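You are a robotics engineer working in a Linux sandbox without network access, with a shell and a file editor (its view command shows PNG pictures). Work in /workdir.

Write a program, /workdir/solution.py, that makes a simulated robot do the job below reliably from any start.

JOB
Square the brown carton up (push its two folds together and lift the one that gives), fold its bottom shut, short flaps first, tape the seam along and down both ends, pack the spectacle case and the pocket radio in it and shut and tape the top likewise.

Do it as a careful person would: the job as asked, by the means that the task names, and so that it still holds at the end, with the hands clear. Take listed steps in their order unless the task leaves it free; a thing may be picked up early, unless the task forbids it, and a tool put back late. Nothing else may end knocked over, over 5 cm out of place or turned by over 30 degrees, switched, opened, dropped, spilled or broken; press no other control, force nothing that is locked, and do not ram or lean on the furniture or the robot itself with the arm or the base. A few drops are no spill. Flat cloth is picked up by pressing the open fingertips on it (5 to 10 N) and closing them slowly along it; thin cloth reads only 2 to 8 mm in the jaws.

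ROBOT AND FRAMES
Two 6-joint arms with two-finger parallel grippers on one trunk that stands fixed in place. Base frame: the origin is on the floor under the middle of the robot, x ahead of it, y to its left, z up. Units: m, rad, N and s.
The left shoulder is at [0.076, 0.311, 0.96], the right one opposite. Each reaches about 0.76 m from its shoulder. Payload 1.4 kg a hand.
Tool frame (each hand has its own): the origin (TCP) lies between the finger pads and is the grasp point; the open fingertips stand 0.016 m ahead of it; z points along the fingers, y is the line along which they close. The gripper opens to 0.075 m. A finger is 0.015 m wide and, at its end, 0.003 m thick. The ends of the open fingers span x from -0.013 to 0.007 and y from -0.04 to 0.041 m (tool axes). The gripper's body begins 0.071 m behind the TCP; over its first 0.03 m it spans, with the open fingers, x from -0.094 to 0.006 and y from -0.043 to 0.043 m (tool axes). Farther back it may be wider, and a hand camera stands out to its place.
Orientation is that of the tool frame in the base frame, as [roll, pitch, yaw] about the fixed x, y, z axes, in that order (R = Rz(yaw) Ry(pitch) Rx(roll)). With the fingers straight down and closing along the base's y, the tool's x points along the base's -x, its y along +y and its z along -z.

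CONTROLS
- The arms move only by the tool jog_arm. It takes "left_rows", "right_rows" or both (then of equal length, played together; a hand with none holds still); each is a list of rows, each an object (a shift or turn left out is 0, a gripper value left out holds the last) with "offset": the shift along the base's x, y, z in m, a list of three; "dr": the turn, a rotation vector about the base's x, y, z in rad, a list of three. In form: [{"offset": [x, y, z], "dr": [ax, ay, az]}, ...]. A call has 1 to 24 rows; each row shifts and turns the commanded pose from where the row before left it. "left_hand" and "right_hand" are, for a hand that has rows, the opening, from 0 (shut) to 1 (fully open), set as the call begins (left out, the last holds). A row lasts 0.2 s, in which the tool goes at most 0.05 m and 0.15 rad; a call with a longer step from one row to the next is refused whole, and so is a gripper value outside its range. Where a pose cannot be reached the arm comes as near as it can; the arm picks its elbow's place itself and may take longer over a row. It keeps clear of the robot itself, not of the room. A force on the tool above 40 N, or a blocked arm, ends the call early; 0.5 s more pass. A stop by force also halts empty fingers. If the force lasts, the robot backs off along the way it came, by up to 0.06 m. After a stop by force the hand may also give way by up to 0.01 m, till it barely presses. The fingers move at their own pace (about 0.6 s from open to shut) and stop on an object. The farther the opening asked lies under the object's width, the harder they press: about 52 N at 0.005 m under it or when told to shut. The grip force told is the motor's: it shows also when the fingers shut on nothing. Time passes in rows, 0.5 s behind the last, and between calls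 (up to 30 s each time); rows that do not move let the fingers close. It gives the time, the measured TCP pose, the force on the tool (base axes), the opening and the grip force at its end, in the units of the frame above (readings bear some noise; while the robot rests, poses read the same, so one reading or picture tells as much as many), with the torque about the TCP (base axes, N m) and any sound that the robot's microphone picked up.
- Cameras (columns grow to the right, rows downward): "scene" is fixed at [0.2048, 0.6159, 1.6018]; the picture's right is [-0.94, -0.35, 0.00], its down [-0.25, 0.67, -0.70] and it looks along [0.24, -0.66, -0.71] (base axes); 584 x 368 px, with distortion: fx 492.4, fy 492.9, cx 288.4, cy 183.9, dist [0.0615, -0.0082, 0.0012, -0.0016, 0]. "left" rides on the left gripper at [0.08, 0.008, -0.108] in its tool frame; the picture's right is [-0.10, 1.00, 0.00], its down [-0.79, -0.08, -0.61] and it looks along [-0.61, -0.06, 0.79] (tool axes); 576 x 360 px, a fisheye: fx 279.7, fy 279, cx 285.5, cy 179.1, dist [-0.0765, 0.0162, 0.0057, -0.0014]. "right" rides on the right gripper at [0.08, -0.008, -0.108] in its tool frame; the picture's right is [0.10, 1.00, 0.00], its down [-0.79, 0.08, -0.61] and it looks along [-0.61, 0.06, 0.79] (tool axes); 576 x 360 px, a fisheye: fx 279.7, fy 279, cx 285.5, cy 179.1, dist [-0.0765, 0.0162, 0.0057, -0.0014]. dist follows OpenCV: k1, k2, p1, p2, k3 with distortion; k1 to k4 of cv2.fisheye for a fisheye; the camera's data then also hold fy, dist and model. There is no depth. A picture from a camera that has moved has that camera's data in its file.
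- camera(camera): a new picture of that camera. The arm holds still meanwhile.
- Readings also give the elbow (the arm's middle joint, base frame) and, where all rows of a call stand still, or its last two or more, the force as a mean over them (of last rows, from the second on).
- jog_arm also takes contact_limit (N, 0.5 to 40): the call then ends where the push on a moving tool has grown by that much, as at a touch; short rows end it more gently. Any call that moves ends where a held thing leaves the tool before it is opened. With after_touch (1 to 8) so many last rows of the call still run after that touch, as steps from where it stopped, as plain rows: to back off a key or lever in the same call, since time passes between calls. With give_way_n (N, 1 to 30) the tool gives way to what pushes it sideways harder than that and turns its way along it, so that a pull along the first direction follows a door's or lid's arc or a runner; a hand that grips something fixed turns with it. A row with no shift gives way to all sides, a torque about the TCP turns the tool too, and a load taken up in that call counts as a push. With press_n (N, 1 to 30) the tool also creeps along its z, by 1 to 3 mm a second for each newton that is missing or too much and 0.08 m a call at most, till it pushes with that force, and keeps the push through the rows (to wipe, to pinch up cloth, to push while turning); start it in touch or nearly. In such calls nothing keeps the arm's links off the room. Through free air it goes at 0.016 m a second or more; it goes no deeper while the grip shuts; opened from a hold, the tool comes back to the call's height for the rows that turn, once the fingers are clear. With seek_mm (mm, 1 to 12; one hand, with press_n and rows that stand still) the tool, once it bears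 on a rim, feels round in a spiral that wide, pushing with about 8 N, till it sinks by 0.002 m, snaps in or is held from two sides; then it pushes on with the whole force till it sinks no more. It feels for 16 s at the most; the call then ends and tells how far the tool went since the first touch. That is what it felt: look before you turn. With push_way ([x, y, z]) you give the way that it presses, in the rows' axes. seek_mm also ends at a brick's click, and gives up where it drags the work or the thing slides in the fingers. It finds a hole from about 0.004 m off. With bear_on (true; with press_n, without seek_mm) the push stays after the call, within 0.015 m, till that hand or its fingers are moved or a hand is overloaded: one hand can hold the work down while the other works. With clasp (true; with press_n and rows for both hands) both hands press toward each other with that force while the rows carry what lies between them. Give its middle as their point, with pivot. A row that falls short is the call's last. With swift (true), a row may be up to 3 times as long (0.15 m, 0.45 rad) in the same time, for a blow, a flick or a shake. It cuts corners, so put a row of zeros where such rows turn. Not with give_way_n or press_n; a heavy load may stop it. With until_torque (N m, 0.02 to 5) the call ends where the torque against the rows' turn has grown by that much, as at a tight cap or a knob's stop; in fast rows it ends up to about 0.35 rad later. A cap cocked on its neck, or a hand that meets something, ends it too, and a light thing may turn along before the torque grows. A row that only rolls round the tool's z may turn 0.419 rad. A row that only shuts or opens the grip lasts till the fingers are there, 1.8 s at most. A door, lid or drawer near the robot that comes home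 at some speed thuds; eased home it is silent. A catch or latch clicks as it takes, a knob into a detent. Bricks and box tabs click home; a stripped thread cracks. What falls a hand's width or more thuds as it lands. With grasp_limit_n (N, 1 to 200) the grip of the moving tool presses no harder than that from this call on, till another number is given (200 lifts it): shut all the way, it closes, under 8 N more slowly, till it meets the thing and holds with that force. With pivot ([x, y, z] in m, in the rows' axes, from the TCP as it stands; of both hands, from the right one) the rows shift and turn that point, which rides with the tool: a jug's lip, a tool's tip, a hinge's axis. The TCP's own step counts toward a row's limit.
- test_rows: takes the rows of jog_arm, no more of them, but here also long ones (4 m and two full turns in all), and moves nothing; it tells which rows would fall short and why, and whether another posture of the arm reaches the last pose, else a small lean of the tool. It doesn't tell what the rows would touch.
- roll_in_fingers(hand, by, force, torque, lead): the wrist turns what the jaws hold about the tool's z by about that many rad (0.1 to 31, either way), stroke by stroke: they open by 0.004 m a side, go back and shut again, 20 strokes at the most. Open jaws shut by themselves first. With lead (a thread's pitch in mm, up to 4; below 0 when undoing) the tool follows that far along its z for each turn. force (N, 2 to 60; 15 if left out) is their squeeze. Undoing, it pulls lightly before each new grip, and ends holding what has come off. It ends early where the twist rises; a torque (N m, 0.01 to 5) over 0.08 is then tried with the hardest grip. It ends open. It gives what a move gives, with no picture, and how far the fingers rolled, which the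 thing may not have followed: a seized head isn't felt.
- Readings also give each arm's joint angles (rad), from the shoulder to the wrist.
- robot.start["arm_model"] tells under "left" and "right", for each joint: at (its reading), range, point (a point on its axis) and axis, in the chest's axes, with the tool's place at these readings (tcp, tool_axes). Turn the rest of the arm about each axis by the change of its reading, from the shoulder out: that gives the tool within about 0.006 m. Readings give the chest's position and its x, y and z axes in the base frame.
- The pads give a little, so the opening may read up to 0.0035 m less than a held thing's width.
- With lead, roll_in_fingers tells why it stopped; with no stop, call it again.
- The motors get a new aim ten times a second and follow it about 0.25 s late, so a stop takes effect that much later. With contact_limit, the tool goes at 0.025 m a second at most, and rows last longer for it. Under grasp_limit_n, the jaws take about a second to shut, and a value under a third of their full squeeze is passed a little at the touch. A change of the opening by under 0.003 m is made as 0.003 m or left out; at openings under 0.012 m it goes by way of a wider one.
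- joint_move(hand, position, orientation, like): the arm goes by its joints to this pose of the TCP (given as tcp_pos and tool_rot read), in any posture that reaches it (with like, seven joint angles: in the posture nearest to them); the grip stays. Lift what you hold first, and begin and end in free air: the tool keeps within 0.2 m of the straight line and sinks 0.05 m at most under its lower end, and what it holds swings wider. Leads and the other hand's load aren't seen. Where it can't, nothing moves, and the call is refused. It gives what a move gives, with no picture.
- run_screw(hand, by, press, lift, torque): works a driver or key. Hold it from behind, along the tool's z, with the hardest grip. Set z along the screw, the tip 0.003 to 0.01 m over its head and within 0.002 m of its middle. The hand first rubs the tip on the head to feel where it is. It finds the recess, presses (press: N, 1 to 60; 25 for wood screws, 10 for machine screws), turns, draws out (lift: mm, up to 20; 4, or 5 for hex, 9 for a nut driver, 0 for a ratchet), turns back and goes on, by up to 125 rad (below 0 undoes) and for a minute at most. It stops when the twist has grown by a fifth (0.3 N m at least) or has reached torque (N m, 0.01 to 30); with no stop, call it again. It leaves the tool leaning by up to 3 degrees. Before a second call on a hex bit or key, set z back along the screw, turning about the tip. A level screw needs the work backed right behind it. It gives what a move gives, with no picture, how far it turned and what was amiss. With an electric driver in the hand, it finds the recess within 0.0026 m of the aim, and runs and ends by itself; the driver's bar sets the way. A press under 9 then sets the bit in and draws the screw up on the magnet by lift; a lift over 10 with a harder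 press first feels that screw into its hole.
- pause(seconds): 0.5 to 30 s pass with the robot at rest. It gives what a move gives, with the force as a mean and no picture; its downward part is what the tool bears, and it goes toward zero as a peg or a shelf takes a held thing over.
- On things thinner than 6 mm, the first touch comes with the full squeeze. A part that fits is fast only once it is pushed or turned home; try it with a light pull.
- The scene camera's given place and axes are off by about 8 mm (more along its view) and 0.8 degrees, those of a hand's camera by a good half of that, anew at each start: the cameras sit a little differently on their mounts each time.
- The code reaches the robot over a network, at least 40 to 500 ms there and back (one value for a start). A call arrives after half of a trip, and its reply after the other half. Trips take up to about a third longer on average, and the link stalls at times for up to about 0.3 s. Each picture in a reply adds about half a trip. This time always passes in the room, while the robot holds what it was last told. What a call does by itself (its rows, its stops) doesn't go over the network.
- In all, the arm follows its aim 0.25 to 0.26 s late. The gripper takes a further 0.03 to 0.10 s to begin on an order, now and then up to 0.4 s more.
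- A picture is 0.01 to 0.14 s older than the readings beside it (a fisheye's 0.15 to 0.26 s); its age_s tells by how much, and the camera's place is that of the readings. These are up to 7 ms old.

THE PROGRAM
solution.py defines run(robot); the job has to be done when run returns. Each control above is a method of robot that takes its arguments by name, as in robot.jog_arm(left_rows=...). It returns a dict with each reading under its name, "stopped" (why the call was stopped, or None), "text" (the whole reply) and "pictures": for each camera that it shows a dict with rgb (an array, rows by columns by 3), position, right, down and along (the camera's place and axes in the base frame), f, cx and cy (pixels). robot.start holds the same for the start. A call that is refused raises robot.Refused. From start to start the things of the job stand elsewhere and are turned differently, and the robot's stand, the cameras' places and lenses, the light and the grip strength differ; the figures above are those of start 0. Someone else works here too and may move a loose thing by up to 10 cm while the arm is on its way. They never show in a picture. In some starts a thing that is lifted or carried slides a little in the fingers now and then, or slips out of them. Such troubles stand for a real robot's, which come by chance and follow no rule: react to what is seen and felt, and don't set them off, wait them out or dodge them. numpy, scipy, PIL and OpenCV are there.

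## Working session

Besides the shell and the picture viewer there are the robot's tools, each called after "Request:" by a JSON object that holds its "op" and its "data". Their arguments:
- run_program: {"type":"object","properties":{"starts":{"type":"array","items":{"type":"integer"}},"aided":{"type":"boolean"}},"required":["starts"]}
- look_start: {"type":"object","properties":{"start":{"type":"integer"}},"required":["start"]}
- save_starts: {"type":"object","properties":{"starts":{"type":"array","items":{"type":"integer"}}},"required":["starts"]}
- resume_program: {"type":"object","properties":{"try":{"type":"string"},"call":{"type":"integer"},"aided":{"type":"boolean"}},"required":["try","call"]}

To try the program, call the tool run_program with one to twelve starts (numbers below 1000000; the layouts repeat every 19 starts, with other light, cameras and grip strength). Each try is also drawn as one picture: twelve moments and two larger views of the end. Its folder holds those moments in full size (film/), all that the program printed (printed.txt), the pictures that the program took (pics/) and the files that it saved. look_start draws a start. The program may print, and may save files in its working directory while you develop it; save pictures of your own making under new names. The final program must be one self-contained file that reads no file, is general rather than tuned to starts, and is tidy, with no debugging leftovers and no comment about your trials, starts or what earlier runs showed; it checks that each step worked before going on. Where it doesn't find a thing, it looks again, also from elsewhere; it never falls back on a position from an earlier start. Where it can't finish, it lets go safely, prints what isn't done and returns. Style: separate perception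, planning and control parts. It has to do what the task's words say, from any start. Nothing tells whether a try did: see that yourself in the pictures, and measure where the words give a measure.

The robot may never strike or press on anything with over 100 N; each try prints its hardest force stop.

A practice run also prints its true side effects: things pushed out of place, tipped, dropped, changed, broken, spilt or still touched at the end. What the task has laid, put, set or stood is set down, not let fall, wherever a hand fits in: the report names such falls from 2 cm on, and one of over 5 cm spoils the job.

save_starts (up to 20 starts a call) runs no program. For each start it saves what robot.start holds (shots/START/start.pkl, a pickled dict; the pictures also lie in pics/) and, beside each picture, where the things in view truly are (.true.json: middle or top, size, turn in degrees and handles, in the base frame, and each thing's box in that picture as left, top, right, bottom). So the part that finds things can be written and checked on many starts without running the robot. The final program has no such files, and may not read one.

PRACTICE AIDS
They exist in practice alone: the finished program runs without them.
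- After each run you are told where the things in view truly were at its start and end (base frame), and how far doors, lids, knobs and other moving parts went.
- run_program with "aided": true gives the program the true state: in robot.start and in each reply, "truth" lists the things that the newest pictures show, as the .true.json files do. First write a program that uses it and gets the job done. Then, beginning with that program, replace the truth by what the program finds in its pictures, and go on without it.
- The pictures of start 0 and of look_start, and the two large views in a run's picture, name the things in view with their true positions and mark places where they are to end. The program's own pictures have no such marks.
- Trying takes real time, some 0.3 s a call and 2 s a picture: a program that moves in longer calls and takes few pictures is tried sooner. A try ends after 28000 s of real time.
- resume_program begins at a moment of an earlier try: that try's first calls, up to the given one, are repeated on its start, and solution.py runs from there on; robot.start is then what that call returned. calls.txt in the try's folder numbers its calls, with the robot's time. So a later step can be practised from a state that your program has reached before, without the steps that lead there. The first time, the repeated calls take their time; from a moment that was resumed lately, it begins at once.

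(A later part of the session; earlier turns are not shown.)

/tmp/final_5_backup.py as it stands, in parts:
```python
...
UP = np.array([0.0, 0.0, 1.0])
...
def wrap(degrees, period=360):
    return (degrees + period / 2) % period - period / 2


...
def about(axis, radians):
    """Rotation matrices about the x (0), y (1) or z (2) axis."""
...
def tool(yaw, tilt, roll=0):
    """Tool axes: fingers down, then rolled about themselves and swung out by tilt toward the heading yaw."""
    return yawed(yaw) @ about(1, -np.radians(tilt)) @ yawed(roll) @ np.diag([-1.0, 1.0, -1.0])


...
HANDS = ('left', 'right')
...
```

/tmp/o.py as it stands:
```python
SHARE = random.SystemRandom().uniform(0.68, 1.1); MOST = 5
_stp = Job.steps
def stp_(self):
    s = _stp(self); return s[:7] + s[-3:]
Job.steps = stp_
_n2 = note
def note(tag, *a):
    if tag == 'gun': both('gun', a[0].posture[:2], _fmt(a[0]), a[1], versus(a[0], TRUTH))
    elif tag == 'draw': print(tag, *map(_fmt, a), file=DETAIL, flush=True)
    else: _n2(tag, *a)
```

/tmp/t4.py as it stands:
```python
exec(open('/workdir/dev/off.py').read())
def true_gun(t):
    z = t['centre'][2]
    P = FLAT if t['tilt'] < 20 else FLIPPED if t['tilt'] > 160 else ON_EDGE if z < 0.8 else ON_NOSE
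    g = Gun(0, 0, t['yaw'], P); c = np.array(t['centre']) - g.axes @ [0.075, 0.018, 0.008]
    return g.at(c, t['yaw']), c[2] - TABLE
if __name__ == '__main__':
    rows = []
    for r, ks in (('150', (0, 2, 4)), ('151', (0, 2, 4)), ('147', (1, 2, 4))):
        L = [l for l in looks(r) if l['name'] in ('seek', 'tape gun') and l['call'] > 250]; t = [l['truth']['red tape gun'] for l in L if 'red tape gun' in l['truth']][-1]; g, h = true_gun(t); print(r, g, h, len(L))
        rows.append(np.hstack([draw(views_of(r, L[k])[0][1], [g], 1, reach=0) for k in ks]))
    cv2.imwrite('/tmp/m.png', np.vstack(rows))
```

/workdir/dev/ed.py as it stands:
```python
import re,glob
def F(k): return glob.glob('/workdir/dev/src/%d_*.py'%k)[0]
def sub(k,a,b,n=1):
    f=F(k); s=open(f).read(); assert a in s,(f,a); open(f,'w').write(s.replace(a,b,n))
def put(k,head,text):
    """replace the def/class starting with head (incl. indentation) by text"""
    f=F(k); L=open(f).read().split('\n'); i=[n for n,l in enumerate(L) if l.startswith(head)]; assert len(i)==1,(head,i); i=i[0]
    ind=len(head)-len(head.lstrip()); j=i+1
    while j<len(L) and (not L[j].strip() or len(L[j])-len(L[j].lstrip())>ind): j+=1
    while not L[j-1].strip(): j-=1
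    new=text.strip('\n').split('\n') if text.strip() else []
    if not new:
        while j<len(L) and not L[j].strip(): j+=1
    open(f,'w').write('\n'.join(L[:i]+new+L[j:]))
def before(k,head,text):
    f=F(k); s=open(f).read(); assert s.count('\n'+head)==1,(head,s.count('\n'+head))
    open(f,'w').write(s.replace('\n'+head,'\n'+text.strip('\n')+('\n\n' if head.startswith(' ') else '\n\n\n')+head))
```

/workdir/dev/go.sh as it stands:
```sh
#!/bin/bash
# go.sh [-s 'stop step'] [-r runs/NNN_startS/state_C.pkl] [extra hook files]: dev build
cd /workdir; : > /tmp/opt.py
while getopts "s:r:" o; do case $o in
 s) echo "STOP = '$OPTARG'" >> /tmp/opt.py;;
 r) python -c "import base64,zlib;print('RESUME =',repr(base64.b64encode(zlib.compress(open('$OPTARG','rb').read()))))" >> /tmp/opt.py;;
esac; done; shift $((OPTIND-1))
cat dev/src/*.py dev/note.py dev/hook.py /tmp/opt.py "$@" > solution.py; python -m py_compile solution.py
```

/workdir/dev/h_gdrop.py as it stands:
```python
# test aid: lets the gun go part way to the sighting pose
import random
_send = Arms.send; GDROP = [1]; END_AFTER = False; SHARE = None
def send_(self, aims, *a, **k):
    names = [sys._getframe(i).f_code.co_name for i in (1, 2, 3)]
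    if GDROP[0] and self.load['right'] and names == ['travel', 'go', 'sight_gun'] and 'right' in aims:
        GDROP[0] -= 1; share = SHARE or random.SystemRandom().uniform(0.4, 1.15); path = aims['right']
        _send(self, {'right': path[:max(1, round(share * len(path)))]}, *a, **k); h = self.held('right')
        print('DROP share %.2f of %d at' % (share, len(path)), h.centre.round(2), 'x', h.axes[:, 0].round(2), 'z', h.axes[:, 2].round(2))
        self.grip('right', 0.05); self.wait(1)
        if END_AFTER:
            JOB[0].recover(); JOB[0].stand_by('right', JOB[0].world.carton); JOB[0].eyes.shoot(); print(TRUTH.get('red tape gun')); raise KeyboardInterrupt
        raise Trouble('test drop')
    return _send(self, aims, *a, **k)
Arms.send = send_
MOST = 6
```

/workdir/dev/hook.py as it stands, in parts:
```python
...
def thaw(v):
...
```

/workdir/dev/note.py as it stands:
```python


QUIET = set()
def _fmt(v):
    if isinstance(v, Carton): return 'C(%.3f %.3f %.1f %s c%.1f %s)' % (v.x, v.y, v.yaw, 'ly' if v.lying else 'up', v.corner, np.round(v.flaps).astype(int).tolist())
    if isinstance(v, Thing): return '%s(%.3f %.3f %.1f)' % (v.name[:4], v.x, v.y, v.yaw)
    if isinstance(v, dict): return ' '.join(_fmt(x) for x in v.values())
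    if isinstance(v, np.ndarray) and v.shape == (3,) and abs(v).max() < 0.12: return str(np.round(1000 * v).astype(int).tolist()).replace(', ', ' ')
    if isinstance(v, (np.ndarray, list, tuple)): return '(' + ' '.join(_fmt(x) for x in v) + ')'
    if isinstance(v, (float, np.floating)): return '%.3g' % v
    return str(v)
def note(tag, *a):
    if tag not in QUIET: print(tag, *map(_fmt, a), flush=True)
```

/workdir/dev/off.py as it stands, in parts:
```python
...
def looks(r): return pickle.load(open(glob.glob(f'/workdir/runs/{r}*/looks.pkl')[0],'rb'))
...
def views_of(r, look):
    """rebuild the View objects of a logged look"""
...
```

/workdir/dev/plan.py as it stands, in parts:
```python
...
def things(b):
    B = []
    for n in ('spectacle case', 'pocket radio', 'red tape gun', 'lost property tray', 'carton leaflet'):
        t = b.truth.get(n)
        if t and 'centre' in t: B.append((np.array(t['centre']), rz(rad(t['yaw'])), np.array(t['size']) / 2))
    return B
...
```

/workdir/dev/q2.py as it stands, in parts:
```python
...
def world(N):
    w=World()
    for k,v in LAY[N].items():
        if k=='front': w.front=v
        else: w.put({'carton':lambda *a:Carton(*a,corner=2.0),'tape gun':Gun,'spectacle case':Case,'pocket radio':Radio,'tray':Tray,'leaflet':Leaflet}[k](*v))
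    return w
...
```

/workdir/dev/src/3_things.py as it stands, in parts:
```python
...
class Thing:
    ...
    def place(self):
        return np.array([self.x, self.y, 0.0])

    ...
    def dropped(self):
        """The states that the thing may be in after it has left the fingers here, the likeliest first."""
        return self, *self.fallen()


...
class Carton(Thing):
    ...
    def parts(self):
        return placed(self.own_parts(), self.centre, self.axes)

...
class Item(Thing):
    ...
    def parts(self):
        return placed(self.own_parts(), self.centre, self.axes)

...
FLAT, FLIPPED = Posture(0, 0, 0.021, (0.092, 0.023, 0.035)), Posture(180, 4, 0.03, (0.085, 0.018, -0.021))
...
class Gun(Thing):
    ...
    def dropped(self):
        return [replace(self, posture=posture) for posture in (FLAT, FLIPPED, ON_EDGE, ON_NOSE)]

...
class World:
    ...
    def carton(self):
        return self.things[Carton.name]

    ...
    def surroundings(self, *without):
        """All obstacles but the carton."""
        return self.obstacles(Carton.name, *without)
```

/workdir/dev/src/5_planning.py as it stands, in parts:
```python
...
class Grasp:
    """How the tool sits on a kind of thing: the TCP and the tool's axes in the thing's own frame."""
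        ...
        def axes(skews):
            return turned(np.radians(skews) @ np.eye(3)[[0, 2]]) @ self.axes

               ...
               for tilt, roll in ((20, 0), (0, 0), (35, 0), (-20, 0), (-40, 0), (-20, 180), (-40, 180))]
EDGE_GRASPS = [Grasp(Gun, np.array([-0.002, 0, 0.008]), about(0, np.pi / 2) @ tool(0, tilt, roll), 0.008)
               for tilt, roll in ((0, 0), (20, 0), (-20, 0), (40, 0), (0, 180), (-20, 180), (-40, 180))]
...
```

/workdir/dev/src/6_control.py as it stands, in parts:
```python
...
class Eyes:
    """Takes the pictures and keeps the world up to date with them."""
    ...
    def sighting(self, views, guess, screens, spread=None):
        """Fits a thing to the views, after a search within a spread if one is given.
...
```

```bash
cd /workdir; grep -n "class Gun" -B18 -A72 dev/src/3_things.py | sed -n 1,100p; sed -n '/^class World/,$p' dev/src/3_things.py; time python /tmp/t8.py 156 2>&1 | grep -E "start(9|16|11) " | cut -c1-200
```

```text
266-
267-
268-class Posture(namedtuple('Posture', 'lean rise height crown')):
269-    """How the tape gun rests: turned about its handle, its nose raised, its origin so high above the table.
270-
271-    `crown` is a spot on it where a fingertip can bear from above.
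272-    """
273-
274-    @property
275-    def axes(self):
276-        return about(1, -np.radians(self.rise)) @ about(0, np.radians(self.lean))
277-
278-
279-FLAT, FLIPPED = Posture(0, 0, 0.021, (0.092, 0.023, 0.035)), Posture(180, 4, 0.03, (0.085, 0.018, -0.021))
280-ON_EDGE, ON_NOSE = Posture(-90, 21, 0.039, (-0.01, -0.011, 0.008)), Posture(-90, -49, 0.155, (0.035, -0.011, 0.008))
281-
282-
283-@dataclass(frozen=True)
284:class Gun(Thing):
285-    """The tape gun. Its origin is where it is gripped, its x axis runs along the handle to the roller."""
286-    posture: Posture = FLAT
287-
288-    name, colour, rounding, width = 'tape gun', 'warm', 0.001, 0.022
289-
290-    WEIGHT, SQUEEZE = 5.0, 200
291-    ROLL, ROLL_RADIUS = np.array([0.111, 0.027, 0.009]), 0.053
292-    ROLLER, ROLLER_RADIUS = np.array([0.216, -0.032, 0.008]), 0.012
293-    MASS_CENTRE, roaming = np.array([0.085, 0.018, 0.008]), (0.28, 0.28, 180)
294-    HANDLE = span((-0.079, -0.011, -0.007), (0.043, 0.011, 0.023))
295-    RUN = Box(np.array([0.184, 0.003, 0.008]), yawed(-62), np.array([0.054, 0.0012, 0.024]))
296-    PLATE = [span((0.03, -0.016, -0.021), (0.14, 0.043, -0.018)),
297-             Box(np.array([0.166, -0.006, -0.0195]), yawed(-38), np.array([0.058, 0.02, 0.0015]))]
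298-
299-    @property
300-    def centre(self):
301-        return self.place + (TABLE + self.posture.height) * UP
302-
303-    @property
304-    def axes(self):
305-        return yawed(self.yaw) @ self.posture.axes
306-
307-    @property
308-    def HUB(self):
309-        return self.posture.axes @ self.ROLL
310-
311-    @classmethod
312-    def own_parts(cls):
313-        """The handle, the tape's run to the roller, and the roll as a twelve-sided prism."""
314-        half = np.array([cls.ROLL_RADIUS * 0.983, cls.ROLL_RADIUS * 0.263 + 0.002, 0.026])
315-        return [cls.HANDLE, cls.RUN] + [Box(cls.ROLL, yawed(a), half) for a in range(0, 180, 30)]
316-
317-    @classmethod
318-    def own_spheres(cls):
319-        spheres = [(x, 0, z, 0.014) for x in (-0.068, -0.035, 0, 0.035) for z in (-0.004, 0.02)]
320-        spheres += [(*(cls.ROLL + 0.028 * heading(a)), 0.031) for a in range(0, 360, 60)]
321-        nose = ((0.216, -0.032), (0.193, -0.012), (0.17, -0.002))
322-        return np.array(spheres + [(x, y, z, 0.013) for x, y in nose for z in (-0.009, 0.025)])
323-
324-    def parts(self):
325-        return placed(self.own_parts(), self.centre, self.axes)
326-
327-    def probes(self):
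328-        top, circle = self.ROLL + 0.026 * UP, np.array([heading(a) for a in range(0, 360, 30)])
329-        if self.posture == FLAT:
330-            handle = lattice(np.linspace(-0.072, 0.036, 8), (-0.005, 0.005), 0.018)
331-            probes = [(np.vstack([handle, top + 0.022 * circle]), 'red'), (top + 0.044 * circle, 'brown')]
332-        else:
333-            handle = lattice(np.linspace(-0.072, 0.018, 8), (-0.005, 0.005), 0.008)
334-            probes = [(handle, 'red'), (np.vstack([self.ROLL + 0.044 * circle[1:6] + z * UP for z in (-0.02, 0)]), 'warm')]
335-        return [(points @ self.posture.axes.T + self.centre[2] * UP, colour) for points, colour in probes]
336-
337-    def cover(self):
338-        return placed(self.PLATE, self.centre, self.axes)
339-
340-    def fallen(self):
341-        return () if self.posture == FLAT else self.dropped()
342-
343-    def dropped(self):
344-        return [replace(self, posture=posture) for posture in (FLAT, FLIPPED, ON_EDGE, ON_NOSE)]
345-
346-    def hull(self):
347-        body = [self.HANDLE, Box(self.ROLL, np.eye(3), np.array([0.05, 0.05, 0.029])),
348-                span((0.14, -0.044, -0.021), (0.228, 0.01, 0.035))]
349-        return placed(body, self.centre, self.axes)
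350-
351-
352-class Held:
353-    """A kind of thing between fingers that close along its y axis. It can slide there, and pivot about that axis."""
354-    colour, PLAIN, leeway = 'bright', 0.88, (0.01, 0.004, 0.008, 1.5, 10.0, 1.5)
355-
356-    def __init__(self, kind, centre, axes):
class World:
    """What is known of the table: the things on it by name, its front and left edges, and the places to be kept free.

    After a move that may have failed, a thing has other states in which it may be, until it is seen again.
    """

    def __init__(self):
        self.things, self.otherwise, self.front, self.left, self.reserved = {}, {}, None, None, []

    @property
    def carton(self):
        return self.things[Carton.name]

    @property
    def items(self):
        return [thing for thing in self.things.values() if isinstance(thing, Item)]

    def put(self, thing, *otherwise):
        self.things[thing.name], self.otherwise[thing.name] = thing, otherwise

    def without(self, *names):
        world = copy(self)
        world.things = {name: thing for name, thing in self.things.items() if name not in names}
        return world

    def obstacles(self, *without):
        return [box for thing in self.without(*without).things.values() for box in thing.hull()]

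    def surroundings(self, *without):
        """All obstacles but the carton."""
        return self.obstacles(Carton.name, *without)


156_start11 208 check 2 worth 0.00 (0, 0) [ 0.507 -0.522] 11 red 0.42 | truth (array([ 0.486, -0.507]), 4.0, 0) 2nd 0.00
156_start11 213 inspect 2 worth 0.68 (0, 0) [ 0.501 -0.508] 4 red 1.00 | truth (array([ 0.486, -0.507]), 4.0, 0) 2nd 0.00
156_start11 218 approach 2 worth 0.66 (0, 0) [ 0.507 -0.51 ] 4 red 1.00 | truth (array([ 0.486, -0.507]), 4.0, 0) 2nd 0.00
156_start11 233 check 1 worth 0.79 (0, 0) [ 0.489 -0.527] 50 red 0.93 | truth (array([ 0.483, -0.523]), 49.0, 0) 2nd 0.00
156_start11 239 approach 2 worth 0.75 (0, 0) [ 0.487 -0.531] 49 red 0.62 | truth (array([ 0.483, -0.523]), 49.0, 0) 2nd 0.00
156_start11 259 check 2 worth 0.00 (0, 0) [ 0.605 -0.199] -38 red 0.00 | truth (array([ 0.755, -0.26 ]), 150.0, 90) 2nd 0.00
156_start11 263 check 5 worth 0.65 (-90, -49) [ 0.653 -0.21 ] -36 red 0.88 | truth (array([ 0.755, -0.26 ]), 150.0, 90) 2nd 0.46
156_start11 269 approach 5 worth 0.56 (-90, 21) [ 0.809 -0.287] 151 red 0.74 | truth (array([ 0.755, -0.26 ]), 150.0, 90) 2nd 0.43
156_start11 275 inspect 5 worth 0.43 (-90, -49) [ 0.652 -0.21 ] -35 red 0.81 | truth (array([ 0.755, -0.26 ]), 150.0, 90) 2nd 0.43
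156_start11 280 inspect 5 worth 0.47 (-90, -49) [0.412 0.068] -130 red 0.23 | truth (array([ 0.755, -0.26 ]), 150.0, 90) 2nd 0.47
156_start11 285 inspect 5 worth 0.36 (-90, -49) [ 0.652 -0.211] -34 red 0.71 | truth (array([ 0.755, -0.26 ]), 150.0, 90) 2nd 0.39
156_start11 290 inspect 5 worth 0.41 (-90, -49) [ 0.654 -0.211] -36 red 0.20 | truth (array([ 0.755, -0.26 ]), 150.0, 90) 2nd 0.26
156_start11 295 inspect 5 worth 0.42 (-90, -49) [ 0.651 -0.212] -35 red 0.92 | truth (array([ 0.755, -0.26 ]), 150.0, 90) 2nd 0.00
156_start11 306 check 5 worth 0.38 (-90, -49) [ 0.654 -0.21 ] -36 red 0.99 | truth (array([ 0.755, -0.26 ]), 150.0, 90) 2nd 0.00
156_start11 311 inspect 5 worth 0.45 (180, 4) [ 0.899 -0.412] 141 red 0.00 | truth (array([ 0.755, -0.26 ]), 150.0, 90) 2nd 0.36
156_start11 316 inspect 5 worth 0.34 (-90, -49) [ 0.654 -0.211] -36 red 0.72 | truth (array([ 0.755, -0.26 ]), 150.0, 90) 2nd 0.00
156_start11 321 inspect 5 worth 0.38 (-90, -49) [ 0.655 -0.211] -35 red 0.72 | truth (array([ 0.755, -0.26 ]), 150.0, 90) 2nd 0.40
156_start11 326 inspect 5 worth 0.34 (-90, -49) [ 0.655 -0.212] -35 red 0.70 | truth (array([ 0.755, -0.26 ]), 150.0, 90) 2nd 0.26
156_start11 331 inspect 5 worth 0.43 (-90, -49) [ 0.654 -0.211] -36 red 0.81 | truth (array([ 0.755, -0.26 ]), 150.0, 90) 2nd 0.34
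156_start11 342 check 5 worth 0.40 (-90, -49) [ 0.654 -0.209] -37 red 0.77 | truth (array([ 0.755, -0.26 ]), 150.0, 90) 2nd 0.00
156_start11 347 inspect 5 worth 0.46 (180, 4) [ 0.901 -0.412] 141 red 0.00 | truth (array([ 0.755, -0.26 ]), 150.0, 90) 2nd 0.35
156_start11 352 inspect 5 worth 0.34 (-90, -49) [ 0.652 -0.209] -36 red 0.70 | truth (array([ 0.755, -0.26 ]), 150.0, 90) 2nd 0.00
156_start11 357 inspect 5 worth 0.36 (-90, -49) [ 0.653 -0.211] -34 red 0.67 | truth (array([ 0.755, -0.26 ]), 150.0, 90) 2nd 0.39
156_start11 362 inspect 5 worth 0.37 (-90, -49) [ 0.654 -0.214] -33 red 0.69 | truth (array([ 0.755, -0.26 ]), 150.0, 90) 2nd 0.25
156_start11 367 inspect 5 worth 0.38 (-90, -49) [ 0.654 -0.21 ] -36 red 0.75 | truth (array([ 0.755, -0.26 ]), 150.0, 90) 2nd 0.00
156_start11 378 check 5 worth 0.37 (-90, -49) [ 0.655 -0.212] -34 red 0.56 | truth (array([ 0.755, -0.26 ]), 150.0, 90) 2nd 0.28
156_start11 383 inspect 5 worth 0.48 (180, 4) [ 0.9   -0.411] 141 red 0.00 | truth (array([ 0.755, -0.26 ]), 150.0, 90) 2nd 0.39
156_start11 388 inspect 5 worth 0.36 (-90, -49) [ 0.652 -0.213] -33 red 0.78 | truth (array([ 0.755, -0.26 ]), 150.0, 90) 2nd 0.25
156_start11 393 inspect 5 worth 0.41 (-90, -49) [ 0.653 -0.214] -32 red 0.27 | truth (array([ 0.755, -0.26 ]), 150.0, 90) 2nd 0.40
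156_start11 398 inspect 5 worth 0.37 (-90, -49) [ 0.655 -0.214] -33 red -0.04 | truth (array([ 0.755, -0.26 ]), 150.0, 90) 2nd 0.24
156_start11 403 inspect 5 worth 0.37 (-90, -49) [ 0.654 -0.213] -34 red 0.81 | truth (array([ 0.755, -0.26 ]), 150.0, 90) 2nd 0.00
156_start16 232 check 2 worth 0.76 (0, 0) [ 0.458 -0.604] 23 red 0.76 | truth None 2nd 0.00
156_start16 237 approach 2 worth 0.68 (0, 0) [ 0.46  -0.603] 23 red 0.97 | truth (array([ 0.44 , -0.595]), 22.0, 0) 2nd 0.00
156_start16 254 check 2 worth 0.76 (0, 0) [ 0.455 -0.595] 40 red 1.00 | truth (array([ 0.434, -0.59 ]), 40.0, 0) 2nd 0.00
156_start16 260 approach 2 worth 0.72 (0, 0) [ 0.451 -0.598] 40 red 0.68 | truth (array([ 0.434, -0.59 ]), 40.0, 0) 2nd 0.00
156_start16 280 check 2 worth 0.00 (0, 0) [ 0.648 -0.424] 139 red 0.00 | truth (array([ 0.597, -0.676]), 113.0, 176) 2nd 0.00
156_start16 285 inspect 2 worth 0.00 (0, 0) [ 0.653 -0.425] 136 red 0.00 | truth (array([ 0.593, -0.678]), 113.0, 175) 2nd 0.00
156_start16 290 inspect 2 worth 0.00 (0, 0) [ 0.648 -0.424] 139 red 0.00 | truth (array([ 0.594, -0.679]), 113.0, 176) 2nd 0.00
156_start16 295 inspect 2 worth 0.00 (0, 0) [ 0.648 -0.424] 139 red 0.00 | truth (array([ 0.59 , -0.681]), 112.0, 176) 2nd 0.00
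156_start16 300 inspect 2 worth 0.00 (0, 0) [ 0.648 -0.424] 139 red 0.00 | truth (array([ 0.588, -0.683]), 112.0, 174) 2nd 0.00
156_start16 305 inspect 2 worth 0.00 (0, 0) [ 0.648 -0.424] 139 red 0.00 | truth (array([ 0.586, -0.684]), 112.0, 174) 2nd 0.00
156_start16 316 check 2 worth 0.00 (0, 0) [ 0.648 -0.424] 139 red 0.00 | truth (array([ 0.582, -0.686]), 111.0, 175) 2nd 0.00
156_start16 321 inspect 2 worth 0.00 (0, 0) [ 0.65  -0.425] 138 red 0.00 | truth (array([ 0.58 , -0.688]), 111.0, 174) 2nd 0.00
156_start16 326 inspect 2 worth 0.00 (0, 0) [ 0.648 -0.424] 139 red 0.00 | truth (array([ 0.58 , -0.689]), 111.0, 176) 2nd 0.00
156_start16 331 inspect 2 worth 0.00 (0, 0) [ 0.648 -0.424] 139 red 0.00 | truth (array([ 0.577, -0.69 ]), 111.0, 174) 2nd 0.00
156_start16 336 inspect 2 worth 0.00 (0, 0) [ 0.648 -0.424] 139 red 0.00 | truth (array([ 0.575, -0.691]), 110.0, 175) 2nd 0.00
156_start16 341 inspect 2 worth 0.00 (0, 0) [ 0.613 -0.537] 129 red -0.00 | truth (array([ 0.574, -0.693]), 110.0, 175) 2nd 0.00
156_start16 352 check 2 worth 0.00 (0, 0) [ 0.648 -0.424] 139 red 0.00 | truth (array([ 0.571, -0.695]), 110.0, 174) 2nd 0.00
156_start16 357 inspect 2 worth 0.00 (0, 0) [ 0.648 -0.424] 138 red 0.00 | truth (array([ 0.57 , -0.696]), 109.0, 176) 2nd 0.00
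156_start16 362 inspect 2 worth 0.00 (0, 0) [ 0.648 -0.424] 139 red 0.00 | truth (array([ 0.567, -0.697]), 109.0, 175) 2nd 0.00
156_start16 367 inspect 2 worth 0.00 (0, 0) [ 0.648 -0.424] 139 red 0.00 | truth (array([ 0.565, -0.698]), 109.0, 174) 2nd 0.00
156_start16 372 inspect 2 worth 0.00 (0, 0) [ 0.648 -0.424] 139 red 0.00 | truth (array([ 0.564, -0.699]), 109.0, 175) 2nd 0.00
156_start16 377 inspect 2 worth 0.00 (0, 0) [ 0.648 -0.424] 139 red 0.00 | truth (array([ 0.562, -0.7  ]), 108.0, 176) 2nd 0.00
156_start16 388 check 2 worth 0.00 (0, 0) [ 0.648 -0.424] 139 red 0.00 | truth (array([ 0.558, -0.703]), 108.0, 175) 2nd 0.00
156_start16 393 inspect 2 worth 0.00 (0, 0) [ 0.648 -0.424] 138 red 0.00 | truth (array([ 0.556, -0.704]), 108.0, 174) 2nd 0.00
156_start16 398 inspect 2 worth 0.00 (0, 0) [ 0.648 -0.424] 139 red 0.00 | truth (array([ 0.555, -0.705]), 107.0, 176) 2nd 0.00
156_start16 403 inspect 2 worth 0.00 (0, 0) [ 0.648 -0.424] 139 red 0.00 | truth (array([ 0.553, -0.706]), 107.0, 176) 2nd 0.00
156_start16 408 inspect 2 worth 0.00 (0, 0) [ 0.648 -0.424] 139 red 0.00 | truth (array([ 0.55 , -0.707]), 107.0, 175) 2nd 0.00
156_start16 413 inspect 2 worth 0.00 (0, 0) [ 0.648 -0.424] 139 red 0.00 | truth (array([ 0.55 , -0.709]), 107.0, 176) 2nd 0.00
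156_start9 206 check 1 worth 0.84 (0, 0) [ 0.388 -0.528] -12 red 0.57 | truth None 2nd 0.00
156_start9 211 approach 1 worth 0.80 (0, 0) [ 0.387 -0.532] -11 red 1.00 | truth (array([ 0.386, -0.522]), -11.0, 0) 2nd 0.00
156_start9 226 check 2 worth 0.73 (0, 0) [ 0.388 -0.531] 38 red 0.93 | truth (array([ 0.388, -0.523]), 39.0, 0) 2nd 0.00
156_start9 232 approach 2 worth 0.72 (0, 0) [ 0.387 -0.534] 38 red 0.65 | truth (array([ 0.388, -0.523]), 39.0, 0) 2nd 0.00
156_start9 253 check 2 worth 0.00 (0, 0) [ 0.611 -0.248] 25 red 0.00 | truth None 2nd 0.00
156_start9 258 inspect 2 worth 0.00 (0, 0) [ 0.607 -0.238] 36 red -0.46 | truth (array([ 0.66 , -0.533]), 170.0, 175) 2nd 0.00
156_start9 263 inspect 2 worth 0.00 (0, 0) [ 0.608 -0.239] 35 red -0.44 | truth (array([ 0.661, -0.536]), 170.0, 175) 2nd 0.00
156_start9 268 inspect 2 worth 0.00 (0, 0) [ 0.609 -0.243] 33 red -0.47 | truth (array([ 0.662, -0.537]), 169.0, 176) 2nd 0.00
156_start9 273 inspect 2 worth 0.00 (0, 0) [ 0.608 -0.24 ] 34 red -0.09 | truth (array([ 0.661, -0.542]), 169.0, 174) 2nd 0.00
156_start9 278 inspect 2 worth 0.00 (0, 0) [ 0.607 -0.238] 35 red -0.29 | truth (array([ 0.662, -0.544]), 169.0, 175) 2nd 0.00
156_start9 289 check 2 worth 0.00 (0, 0) [ 0.561 -0.264] -1 red -0.40 | truth (array([ 0.662, -0.549]), 168.0, 175) 2nd 0.00
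156_start9 294 inspect 2 worth 0.00 (0, 0) [ 0.561 -0.266] 1 red -0.41 | truth (array([ 0.663, -0.55 ]), 168.0, 176) 2nd 0.00
156_start9 299 inspect 2 worth 0.00 (0, 0) [ 0.562 -0.265] 0 red -0.43 | truth (array([ 0.661, -0.556]), 167.0, 174) 2nd 0.00
156_start9 304 inspect 2 worth 0.00 (0, 0) [ 0.609 -0.241] 34 red -0.47 | truth (array([ 0.662, -0.556]), 167.0, 176) 2nd 0.00
156_start9 309 inspect 2 worth 0.00 (0, 0) [ 0.562 -0.274] 35 red -0.29 | truth (array([ 0.662, -0.561]), 167.0, 174) 2nd 0.00
156_start9 314 inspect 2 worth 0.00 (0, 0) [ 0.564 -0.27 ] 28 red -0.39 | truth (array([ 0.663, -0.563]), 166.0, 176) 2nd 0.00
156_start9 325 check 2 worth 0.00 (0, 0) [ 0.563 -0.26 ] -5 red -0.39 | truth (array([ 0.663, -0.568]), 166.0, 176) 2nd 0.00
156_start9 330 inspect 2 worth 0.00 (0, 0) [ 0.564 -0.275] 35 red -0.46 | truth (array([ 0.662, -0.573]), 165.0, 175) 2nd 0.00
156_start9 335 inspect 2 worth 0.00 (0, 0) [ 0.563 -0.26 ] -6 red -0.39 | truth (array([ 0.662, -0.575]), 165.0, 175) 2nd 0.00
156_start9 340 inspect 2 worth 0.00 (0, 0) [ 0.612 -0.268] 4 red -0.44 | truth (array([ 0.662, -0.578]), 165.0, 175) 2nd 0.00
156_start9 345 inspect 2 worth 0.00 (0, 0) [ 0.563 -0.261] -5 red -0.23 | truth (array([ 0.662, -0.58 ]), 164.0, 176) 2nd 0.00
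156_start9 350 inspect 2 worth 0.00 (0, 0) [ 0.562 -0.26 ] -5 red -0.39 | truth (array([ 0.661, -0.584]), 164.0, 175) 2nd 0.00
156_start9 361 check 2 worth 0.00 (0, 0) [ 0.585 -0.255] 23 red -0.36 | truth (array([ 0.662, -0.588]), 163.0, 176) 2nd 0.00
156_start9 366 inspect 2 worth 0.00 (0, 0) [ 0.568 -0.271] 36 red -0.50 | truth (array([ 0.661, -0.593]), 163.0, 174) 2nd 0.00
156_start9 371 inspect 2 worth 0.00 (0, 0) [ 0.569 -0.268] 37 red -0.50 | truth (array([ 0.662, -0.595]), 163.0, 175) 2nd 0.00
156_start9 376 inspect 2 worth 0.00 (0, 0) [ 0.612 -0.249] 31 red -0.47 | truth (array([ 0.662, -0.598]), 162.0, 176) 2nd 0.00
156_start9 381 inspect 2 worth 0.00 (0, 0) [ 0.57  -0.265] 31 red -0.20 | truth (array([ 0.661, -0.602]), 162.0, 175) 2nd 0.00
156_start9 386 inspect 2 worth 0.00 (0, 0) [ 0.569 -0.265] 31 red -0.37 | truth (array([ 0.662, -0.603]), 162.0, 176) 2nd 0.00
real	2m6.669s
user	2m6.717s
sys	0m0.717s
```

```bash
cd /workdir/dev; cat > /tmp/e.py <<'EOF'
from ed import *
sub(3, """    MASS_CENTRE, roaming = np.array([0.085, 0.018, 0.008]), (0.28, 0.28, 180)""",
"""    MASS_CENTRE, roaming = np.array([0.085, 0.018, 0.008]), (0.28, 0.35, 180)""")
sub(3, """        return self.posture.axes @ self.ROLL
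""", """        return self.ROLL if self.posture == FLAT else self.posture.axes @ [-0.027, 0, 0.008]
""")
sub(3, """            probes = [(handle, 'red'), (np.vstack([self.ROLL + 0.044 * circle[1:6] + z * UP for z in (-0.02, 0)]), 'warm')]""",
"""            probes = [(handle, 'red'), (self.ROLL + 0.044 * circle[1:6] - 0.01 * UP, 'warm')]""")
sub(5, """EDGE_GRASPS = [Grasp(Gun, np.array([-0.002, 0, 0.008]), about(0, np.pi / 2) @ tool(0, tilt, roll), 0.008)""",
"""EDGE_GRASPS = [Grasp(Gun, np.array([-0.012, 0, 0.008]), about(0, np.pi / 2) @ tool(0, tilt, roll), 0.011)""")
EOF
PYTHONPATH=. python /tmp/e.py; cd ..; cat > /tmp/t10.py <<'EOF'
exec(open('/tmp/t4.py').read().split("if __name__")[0])
import glob, time
class A: pass
def eyes_for(l, cal):
    a = A(); a.calibration = cal; a.load = dict.fromkeys(HANDS); return Eyes(a, thaw(l['world']))
note = lambda *a: None
for arg in sys.argv[1:]:
    r, calls = arg.split('@'); lo, hi = map(int, calls.split('-'))
    for l in looks(r):
        if l['name'] not in ('tape gun', 'seek') or not lo <= l['call'] <= hi: continue
        views, cal = views_of(r, l)
        e = eyes_for(l, cal); g = e.world.things['tape gun']; t = l.get('truth', {}).get('red tape gun')
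        scr = e.world.surroundings('tape gun') + e.world.carton.parts(); t0 = time.time()
        S = [e.sighting(views, s, scr, g.roaming) for s in g.dropped()]
        b = max(S, key=lambda s: s.worth + 0.06 * (s.thing.axes[2] @ g.axes[2] > 0.7)); th = b.thing
        print(r, l['call'], l['by'][0], 'guess', g.place[:2].round(2), 'worth %.2f' % b.worth, tuple(th.posture[:2]), th.place[:2].round(3), round(wrap(th.yaw)), '| truth', t and (true_gun(t)[0].place[:2].round(3), t['yaw'], t['tilt']), [round(s.worth, 2) for s in S], '%.1fs' % (time.time() - t0))
EOF
python /tmp/t10.py 156_start9@250-280 156_start16@278-306 | cut -c1-220
```

```text
156_start9 253 check guess [ 0.61 -0.24] worth 0.61 (180, 4) [ 0.648 -0.536] 168 | truth None [np.float64(0.0), np.float64(0.61), np.float64(0.32), np.float64(0.0)] 1.7s
156_start9 258 inspect guess [ 0.61 -0.24] worth 0.72 (180, 4) [ 0.652 -0.538] 168 | truth (array([ 0.66 , -0.533]), 170.0, 175) [np.float64(0.0), np.float64(0.72), np.float64(0.28), np.float64(0.0)] 1.6s
156_start9 263 inspect guess [ 0.61 -0.24] worth 0.75 (180, 4) [ 0.648 -0.542] 167 | truth (array([ 0.661, -0.536]), 170.0, 175) [np.float64(0.0), np.float64(0.75), np.float64(0.0), np.float64(0.0)] 1.3s
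156_start9 268 inspect guess [ 0.61 -0.24] worth 0.78 (180, 4) [ 0.651 -0.545] 168 | truth (array([ 0.662, -0.537]), 169.0, 176) [np.float64(0.0), np.float64(0.78), np.float64(0.36), np.float64(0.0)] 1.1s
156_start9 273 inspect guess [ 0.61 -0.24] worth 0.73 (180, 4) [ 0.651 -0.549] 168 | truth (array([ 0.661, -0.542]), 169.0, 174) [np.float64(0.0), np.float64(0.73), np.float64(0.1), np.float64(0.0)] 1.6s
156_start9 278 inspect guess [ 0.61 -0.24] worth 0.70 (180, 4) [ 0.65  -0.554] 168 | truth (array([ 0.662, -0.544]), 169.0, 175) [np.float64(0.0), np.float64(0.7), np.float64(0.17), np.float64(0.0)] 1.7s
156_start16 280 check guess [ 0.65 -0.42] worth 0.60 (180, 4) [ 0.613 -0.69 ] 114 | truth (array([ 0.597, -0.676]), 113.0, 176) [np.float64(0.0), np.float64(0.6), np.float64(0.0), np.float64(0.0)] 1.6s
156_start16 285 inspect guess [ 0.65 -0.42] worth 0.62 (180, 4) [ 0.609 -0.686] 114 | truth (array([ 0.593, -0.678]), 113.0, 175) [np.float64(0.0), np.float64(0.62), np.float64(0.0), np.float64(0.0)] 1.1s
156_start16 290 inspect guess [ 0.65 -0.42] worth 0.60 (180, 4) [ 0.609 -0.686] 113 | truth (array([ 0.594, -0.679]), 113.0, 176) [np.float64(0.0), np.float64(0.6), np.float64(0.0), np.float64(0.0)] 1.1s
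156_start16 295 inspect guess [ 0.65 -0.42] worth 0.62 (180, 4) [ 0.609 -0.687] 113 | truth (array([ 0.59 , -0.681]), 112.0, 176) [np.float64(0.0), np.float64(0.62), np.float64(0.0), np.float64(0.0)] 1.1s
156_start16 300 inspect guess [ 0.65 -0.42] worth 0.58 (180, 4) [ 0.606 -0.691] 113 | truth (array([ 0.588, -0.683]), 112.0, 174) [np.float64(0.0), np.float64(0.58), np.float64(0.0), np.float64(0.0)] 1.2s
156_start16 305 inspect guess [ 0.65 -0.42] worth 0.63 (180, 4) [ 0.605 -0.697] 113 | truth (array([ 0.586, -0.684]), 112.0, 174) [np.float64(0.0), np.float64(0.63), np.float64(0.27), np.float64(0.0)] 1.1s
```

```bash
cd /workdir; dev/go.sh dev/h_gdrop.py /tmp/o.py
```

```text
(no output)
```

Request:
{"op": "run_program", "data": {"starts": [1,9,16,2,6,10,14,18], "aided": true}}

```text
start 1: the program ran to its end; ended at 805 s after 500 calls; force stops 0; side effects: none; picture: runs/157_start1/film.png
truly, at the start (base frame, m): brown carton middle [0.514, -0.186, 0.737], turned -93.0 degrees; spectacle case middle [0.569, 0.103, 0.757], turned -68.0 degrees; brown carton inside top [0.475, -0.184, 0.813], turned -93.0 degrees; pocket radio middle [0.597, 0.026, 0.77], turned 18.0 degrees; brown carton back bottom flap middle [0.423, -0.331, 0.746], turned to 0.0 degrees (shut 90.0, open 0.0); brown carton front bottom flap middle [0.431, -0.181, 0.737], turned to 0.0 degrees (shut 90.0, open 0.0); brown carton left bottom flap middle [0.436, -0.146, 0.743], turned to 0.0 degrees (shut 90.0, open 0.0); brown carton back wall middle [0.506, -0.335, 0.746], turned to 178.0 degrees (shut 90.0, open 0.0); brown carton left wall middle [0.516, -0.151, 0.743], turned to 2.0 degrees (shut 90.0, open 0.0); brown carton back top flap middle [0.59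, -0.34, 0.746], turned to 0.0 degrees (shut 90.0, open 0.0); brown carton front top flap middle [0.598, -0.19, 0.737], turned to 0.0 degrees (shut 90.0, open 0.0); brown carton left top flap middle [0.596, -0.155, 0.743], turned to 0.0 degrees (shut 90.0, open 0.0)
truly, at the end (base frame, m): brown carton middle [0.403, -0.195, 0.856], turned -54.0 degrees; spectacle case middle [0.574, 0.101, 0.757], turned -65.0 degrees; brown carton inside top [0.465, -0.15, 0.896], turned -54.0 degrees; pocket radio middle [0.605, 0.025, 0.77], turned 20.0 degrees; brown carton front bottom flap middle [0.434, -0.172, 0.902], turned to 90.4 degrees (shut 90.0, open 0.0); brown carton left bottom flap middle [0.422, -0.093, 0.894], turned to 97.0 degrees (shut 90.0, open 0.0); brown carton right bottom flap middle [0.511, -0.211, 0.895], turned to 95.3 degrees (shut 90.0, open 0.0); brown carton back bottom flap middle [0.5, -0.132, 0.902], turned to 90.1 degrees (shut 90.0, open 0.0); brown carton left wall middle [0.401, -0.062, 0.856], turned to 87.4 degrees (shut 90.0, open 0.0); brown carton front top flap middle [0.403, -0.195, 0.773], turned to 0.9 degrees (shut 90.0, open 0.0); brown carton back wall middle [0.531, -0.11, 0.856], turned to 92.6 degrees (shut 90.0, open 0.0); brown carton left top flap middle [0.402, -0.062, 0.777], turned to 1.2 degrees (shut 90.0, open 0.0); brown carton back top flap middle [0.531, -0.11, 0.773], turned to -0.1 degrees (shut 90.0, open 0.0)
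truly, parts that move: brown carton back bottom flap turns from 90 (shut) to 0 (open) degrees: 0 at the start, -10.1 to 90.2 on the way, 90.1 at the end; brown carton front bottom flap turns from 90 (shut) to 0 (open) degrees: 0 at the start, -1.4 to 90.5 on the way, 90.4 at the end; brown carton left bottom flap turns from 90 (shut) to 0 (open) degrees: 0 at the start, 0 to 160.6 on the way, 97 at the end; brown carton back wall turns from 90 (shut) to 0 (open) degrees: 178 at the start, 45 to 178 on the way, 92.6 at the end; brown carton left wall turns from 90 (shut) to 0 (open) degrees: 2 at the start, 2 to 135 on the way, 87.4 at the end; brown carton back top flap turns from 90 (shut) to 0 (open) degrees: 0 at the start, -1.3 to 3.3 on the way, -0.1 at the end; brown carton front top flap turns from 90 (shut) to 0 (open) degrees: 0 at the start, -1.8 to 4.3 on the way, 0.9 at the end; brown carton left top flap turns from 90 (shut) to 0 (open) degrees: 0 at the start, 0 to 1.7 on the way, 1.2 at the end
#0 finding the    #6 survey True cart ERR 2 -4 z0.742 y-0.1 t0 c=2 tape ERR 1 -4 z0.764 y1.0 t0  pock ERR 5 -3 z0.770 y-0.7 t0  spec ERR 3 -2 z0.757 y0.1 t0  tray ERR 5 2 z0.742 y1.4 t0 
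#6 making room #35 squaring the #93 standing it  #116 folding the  #230 laying the t gun (0, 0) tape(0.523 -0.678 32.9) 0.28 
#257 taping the b DROP share 0.73 of 36 at [ 0.66 -0.35  1.12] x [-0.29  0.27 -0.92] z [-0.89 -0.44  0.15]
  #274 heard thud
#275 TROUBLE ['seal', 'tape', 'sight_gun', 'go', 'travel', 'send_']
Trouble: test drop.
gun (0, 0) tape(0.779 -0.499 120.2) -3.65 ERR -8 9 z0.764 y0.2 t0 
gun (0, 0) tape(0.514 -0.531 99.4) 0.54 ERR -3 1 z0.764 y0.4 t0 
load 0.815 [-10 -1 0] (1.05 1 0.582)
taped TTTTTTTTTTT
#431 putting the  gun (0, 0) tape(0.487 -0.526 61.7) 0.55 ERR 0 3 z0.764 y-0.3 t0 
#457 putting the  #498 taking the h The carton is packed and taped.
end #500 t=805 cpu=98

start 9: the program ran to its end; ended at 663 s after 392 calls; force stops 0; side effects: none; picture: runs/157_start9/film.png
truly, at the start (base frame, m): brown carton middle [0.42, -0.101, 0.737], turned -86.0 degrees; spectacle case middle [0.501, 0.217, 0.757], turned 129.0 degrees; brown carton inside top [0.381, -0.104, 0.813], turned -86.0 degrees; pocket radio middle [0.452, 0.283, 0.77], turned -145.0 degrees; brown carton front bottom flap middle [0.336, -0.107, 0.737], turned to 0.0 degrees (shut 90.0, open 0.0); brown carton left bottom flap middle [0.338, -0.072, 0.743], turned to 0.0 degrees (shut 90.0, open 0.0); brown carton back bottom flap middle [0.347, -0.257, 0.746], turned to 0.0 degrees (shut 90.0, open 0.0); brown carton left wall middle [0.418, -0.066, 0.743], turned to 2.0 degrees (shut 90.0, open 0.0); brown carton back wall middle [0.43, -0.251, 0.746], turned to 178.0 degrees (shut 90.0, open 0.0); brown carton left top flap middle [0.497, -0.061, 0.743], turned to 0.0 degrees (shut 90.0, open 0.0); brown carton front top flap middle [0.504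, -0.096, 0.737], turned to 0.0 degrees (shut 90.0, open 0.0); brown carton back top flap middle [0.514, -0.245, 0.746], turned to 0.0 degrees (shut 90.0, open 0.0); lost property tray middle [0.477, 0.249, 0.742], turned 127.0 degrees
truly, at the end (base frame, m): brown carton middle [0.397, -0.164, 0.856], turned -38.0 degrees; spectacle case middle [0.501, 0.217, 0.757], turned 129.0 degrees; brown carton inside top [0.444, -0.103, 0.896], turned -38.0 degrees; pocket radio middle [0.452, 0.283, 0.77], turned -145.0 degrees; brown carton back bottom flap middle [0.478, -0.07, 0.926], turned to 50.5 degrees (shut 90.0, open 0.0); brown carton front bottom flap middle [0.415, -0.14, 0.925], turned to 52.4 degrees (shut 90.0, open 0.0); brown carton left bottom flap middle [0.387, -0.061, 0.893], turned to 97.3 degrees (shut 90.0, open 0.0); brown carton right bottom flap middle [0.506, -0.149, 0.895], turned to 95.1 degrees (shut 90.0, open 0.0); brown carton back wall middle [0.496, -0.047, 0.856], turned to 92.6 degrees (shut 90.0, open 0.0); brown carton left wall middle [0.358, -0.037, 0.856], turned to 87.4 degrees (shut 90.0, open 0.0); brown carton back top flap middle [0.496, -0.047, 0.773], turned to 0.3 degrees (shut 90.0, open 0.0); brown carton left top flap middle [0.358, -0.037, 0.777], turned to 0.0 degrees (shut 90.0, open 0.0); brown carton front top flap middle [0.397, -0.164, 0.773], turned to 0.7 degrees (shut 90.0, open 0.0); brown carton right top flap middle [0.535, -0.174, 0.777], turned to -0.0 degrees (shut 90.0, open 0.0); carton leaflet middle [0.739, -0.148, 0.868], turned -100.0 degrees; lost property tray middle [0.477, 0.249, 0.742], turned 127.0 degrees
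truly, parts that move: brown carton front bottom flap turns from 90 (shut) to 0 (open) degrees: 0 at the start, -1.1 to 90.1 on the way, 52.4 at the end; brown carton left bottom flap turns from 90 (shut) to 0 (open) degrees: 0 at the start, 0 to 160.9 on the way, 97.3 at the end; brown carton back bottom flap turns from 90 (shut) to 0 (open) degrees: 0 at the start, -8.7 to 87.1 on the way, 50.5 at the end; brown carton left wall turns from 90 (shut) to 0 (open) degrees: 2 at the start, 2 to 135 on the way, 87.4 at the end; brown carton back wall turns from 90 (shut) to 0 (open) degrees: 178 at the start, 45 to 178 on the way, 92.6 at the end; brown carton left top flap turns from 90 (shut) to 0 (open) degrees: 0 at the start, 0 to 0 on the way, 0 at the end; brown carton front top flap turns from 90 (shut) to 0 (open) degrees: 0 at the start, -1.8 to 3.3 on the way, 0.7 at the end; brown carton back top flap turns from 90 (shut) to 0 (open) degrees: 0 at the start, -0.9 to 2.3 on the way, 0.3 at the end
#0 finding the    #6 survey True cart ERR 4 -6 z0.742 y-0.8 t0 c=2 tape ERR 1 -6 z0.764 y-0.3 t0  pock ERR 10 -2 z0.770 y-1.8 t0  spec ERR 10 -4 z0.757 y-2.2 t0  tray ERR 9 -2 z0.742 y-0.2 t0 
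#6 making room #6 squaring the #65 standing it  #89 folding the  #203 laying the t gun (0, 0) tape(0.388 -0.533 -4.2) 0.55 
  #227 look NO 0.53/6.1 0.53/6.1 tape(0.389 -0.534 39.7) ERR 1 -9 z0.764 y-0.3 t0 
#232 taping the b DROP share 0.80 of 40 at [ 0.62 -0.33  1.15] x [-0.12  0.   -0.99] z [-0.89 -0.44  0.11]
  #247 heard thud
#248 TROUBLE ['seal', 'tape', 'sight_gun', 'go', 'travel', 'send_']
Trouble: test drop.
  #259 look NO 0.00/41.9,0.00/70.7,0.00/70.7,0.00/14.2 0.00/6.8,0.00/7.0,0.00/11.3,0.00/8.3 tape(0.620 -0.328 -150.6) ERR -115 157 z0.788 y79.4 t57 
  #264 look NO 0.00/12.3,0.00/9.0,0.00/9.0,0.00/7.1 0.00/6.2,0.15/7.6,0.20/7.2,0.00/9.3 tape(0.620 -0.328 -150.6) ERR -115 157 z0.788 y79.4 t57 
  #269 look NO 0.00/13.7,0.00/10.2,0.00/7.7,0.00/12.5 0.00/7.6,0.00/42.9,0.00/9.7,0.00/19.9 tape(0.620 -0.328 -150.6) ERR -115 157 z0.788 y79.4 t57 
  #274 look NO 0.00/9.6,0.00/70.7,0.00/70.7,0.00/7.8 0.00/5.6,0.00/9.4,0.29/7.7,0.00/6.4 tape(0.620 -0.328 -150.6) ERR -115 157 z0.788 y79.4 t57 
  #279 look NO 0.00/41.8,0.00/10.0,0.00/50.7,0.00/14.0 0.00/6.0,0.32/12.6,0.23/7.9,0.00/5.5 tape(0.620 -0.328 -150.6) ERR -115 157 z0.788 y79.4 t57 
#284 TROUBLE ['seal', 'retrieve_gun', 'check', 'inspect']
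Trouble: the tape gun is not to be seen as it should be.
#320 TROUBLE ['seal', 'retrieve_gun', 'check', 'inspect']
Trouble: the tape gun is not to be seen as it should be.
#356 TROUBLE ['seal', 'retrieve_gun', 'check', 'inspect']
Trouble: the tape gun is not to be seen as it should be.
#392 TROUBLE ['seal', 'retrieve_gun', 'check', 'inspect']
end #392 t=662 cpu=126

start 16: the program ran to its end; ended at 555 s after 356 calls; force stops 0; side effects: found tray was pushed out of place; picture: runs/157_start16/film.png
truly, at the start (base frame, m): brown carton middle [0.479, -0.096, 0.737], turned -99.0 degrees; spectacle case middle [0.522, 0.183, 0.757], turned 2.0 degrees; brown carton inside top [0.44, -0.09, 0.813], turned -99.0 degrees; pocket radio middle [0.604, 0.184, 0.77], turned 88.0 degrees; brown carton right bottom flap middle [0.372, -0.267, 0.739], turned to -0.0 degrees (shut 90.0, open 0.0); red tape gun middle [0.503, -0.55, 0.764], turned 22.0 degrees; brown carton back bottom flap middle [0.374, -0.232, 0.746], turned to 0.0 degrees (shut 90.0, open 0.0); brown carton back wall middle [0.457, -0.244, 0.746], turned to 178.0 degrees (shut 90.0, open 0.0); brown carton back top flap middle [0.54, -0.257, 0.746], turned to 0.0 degrees (shut 90.0, open 0.0)
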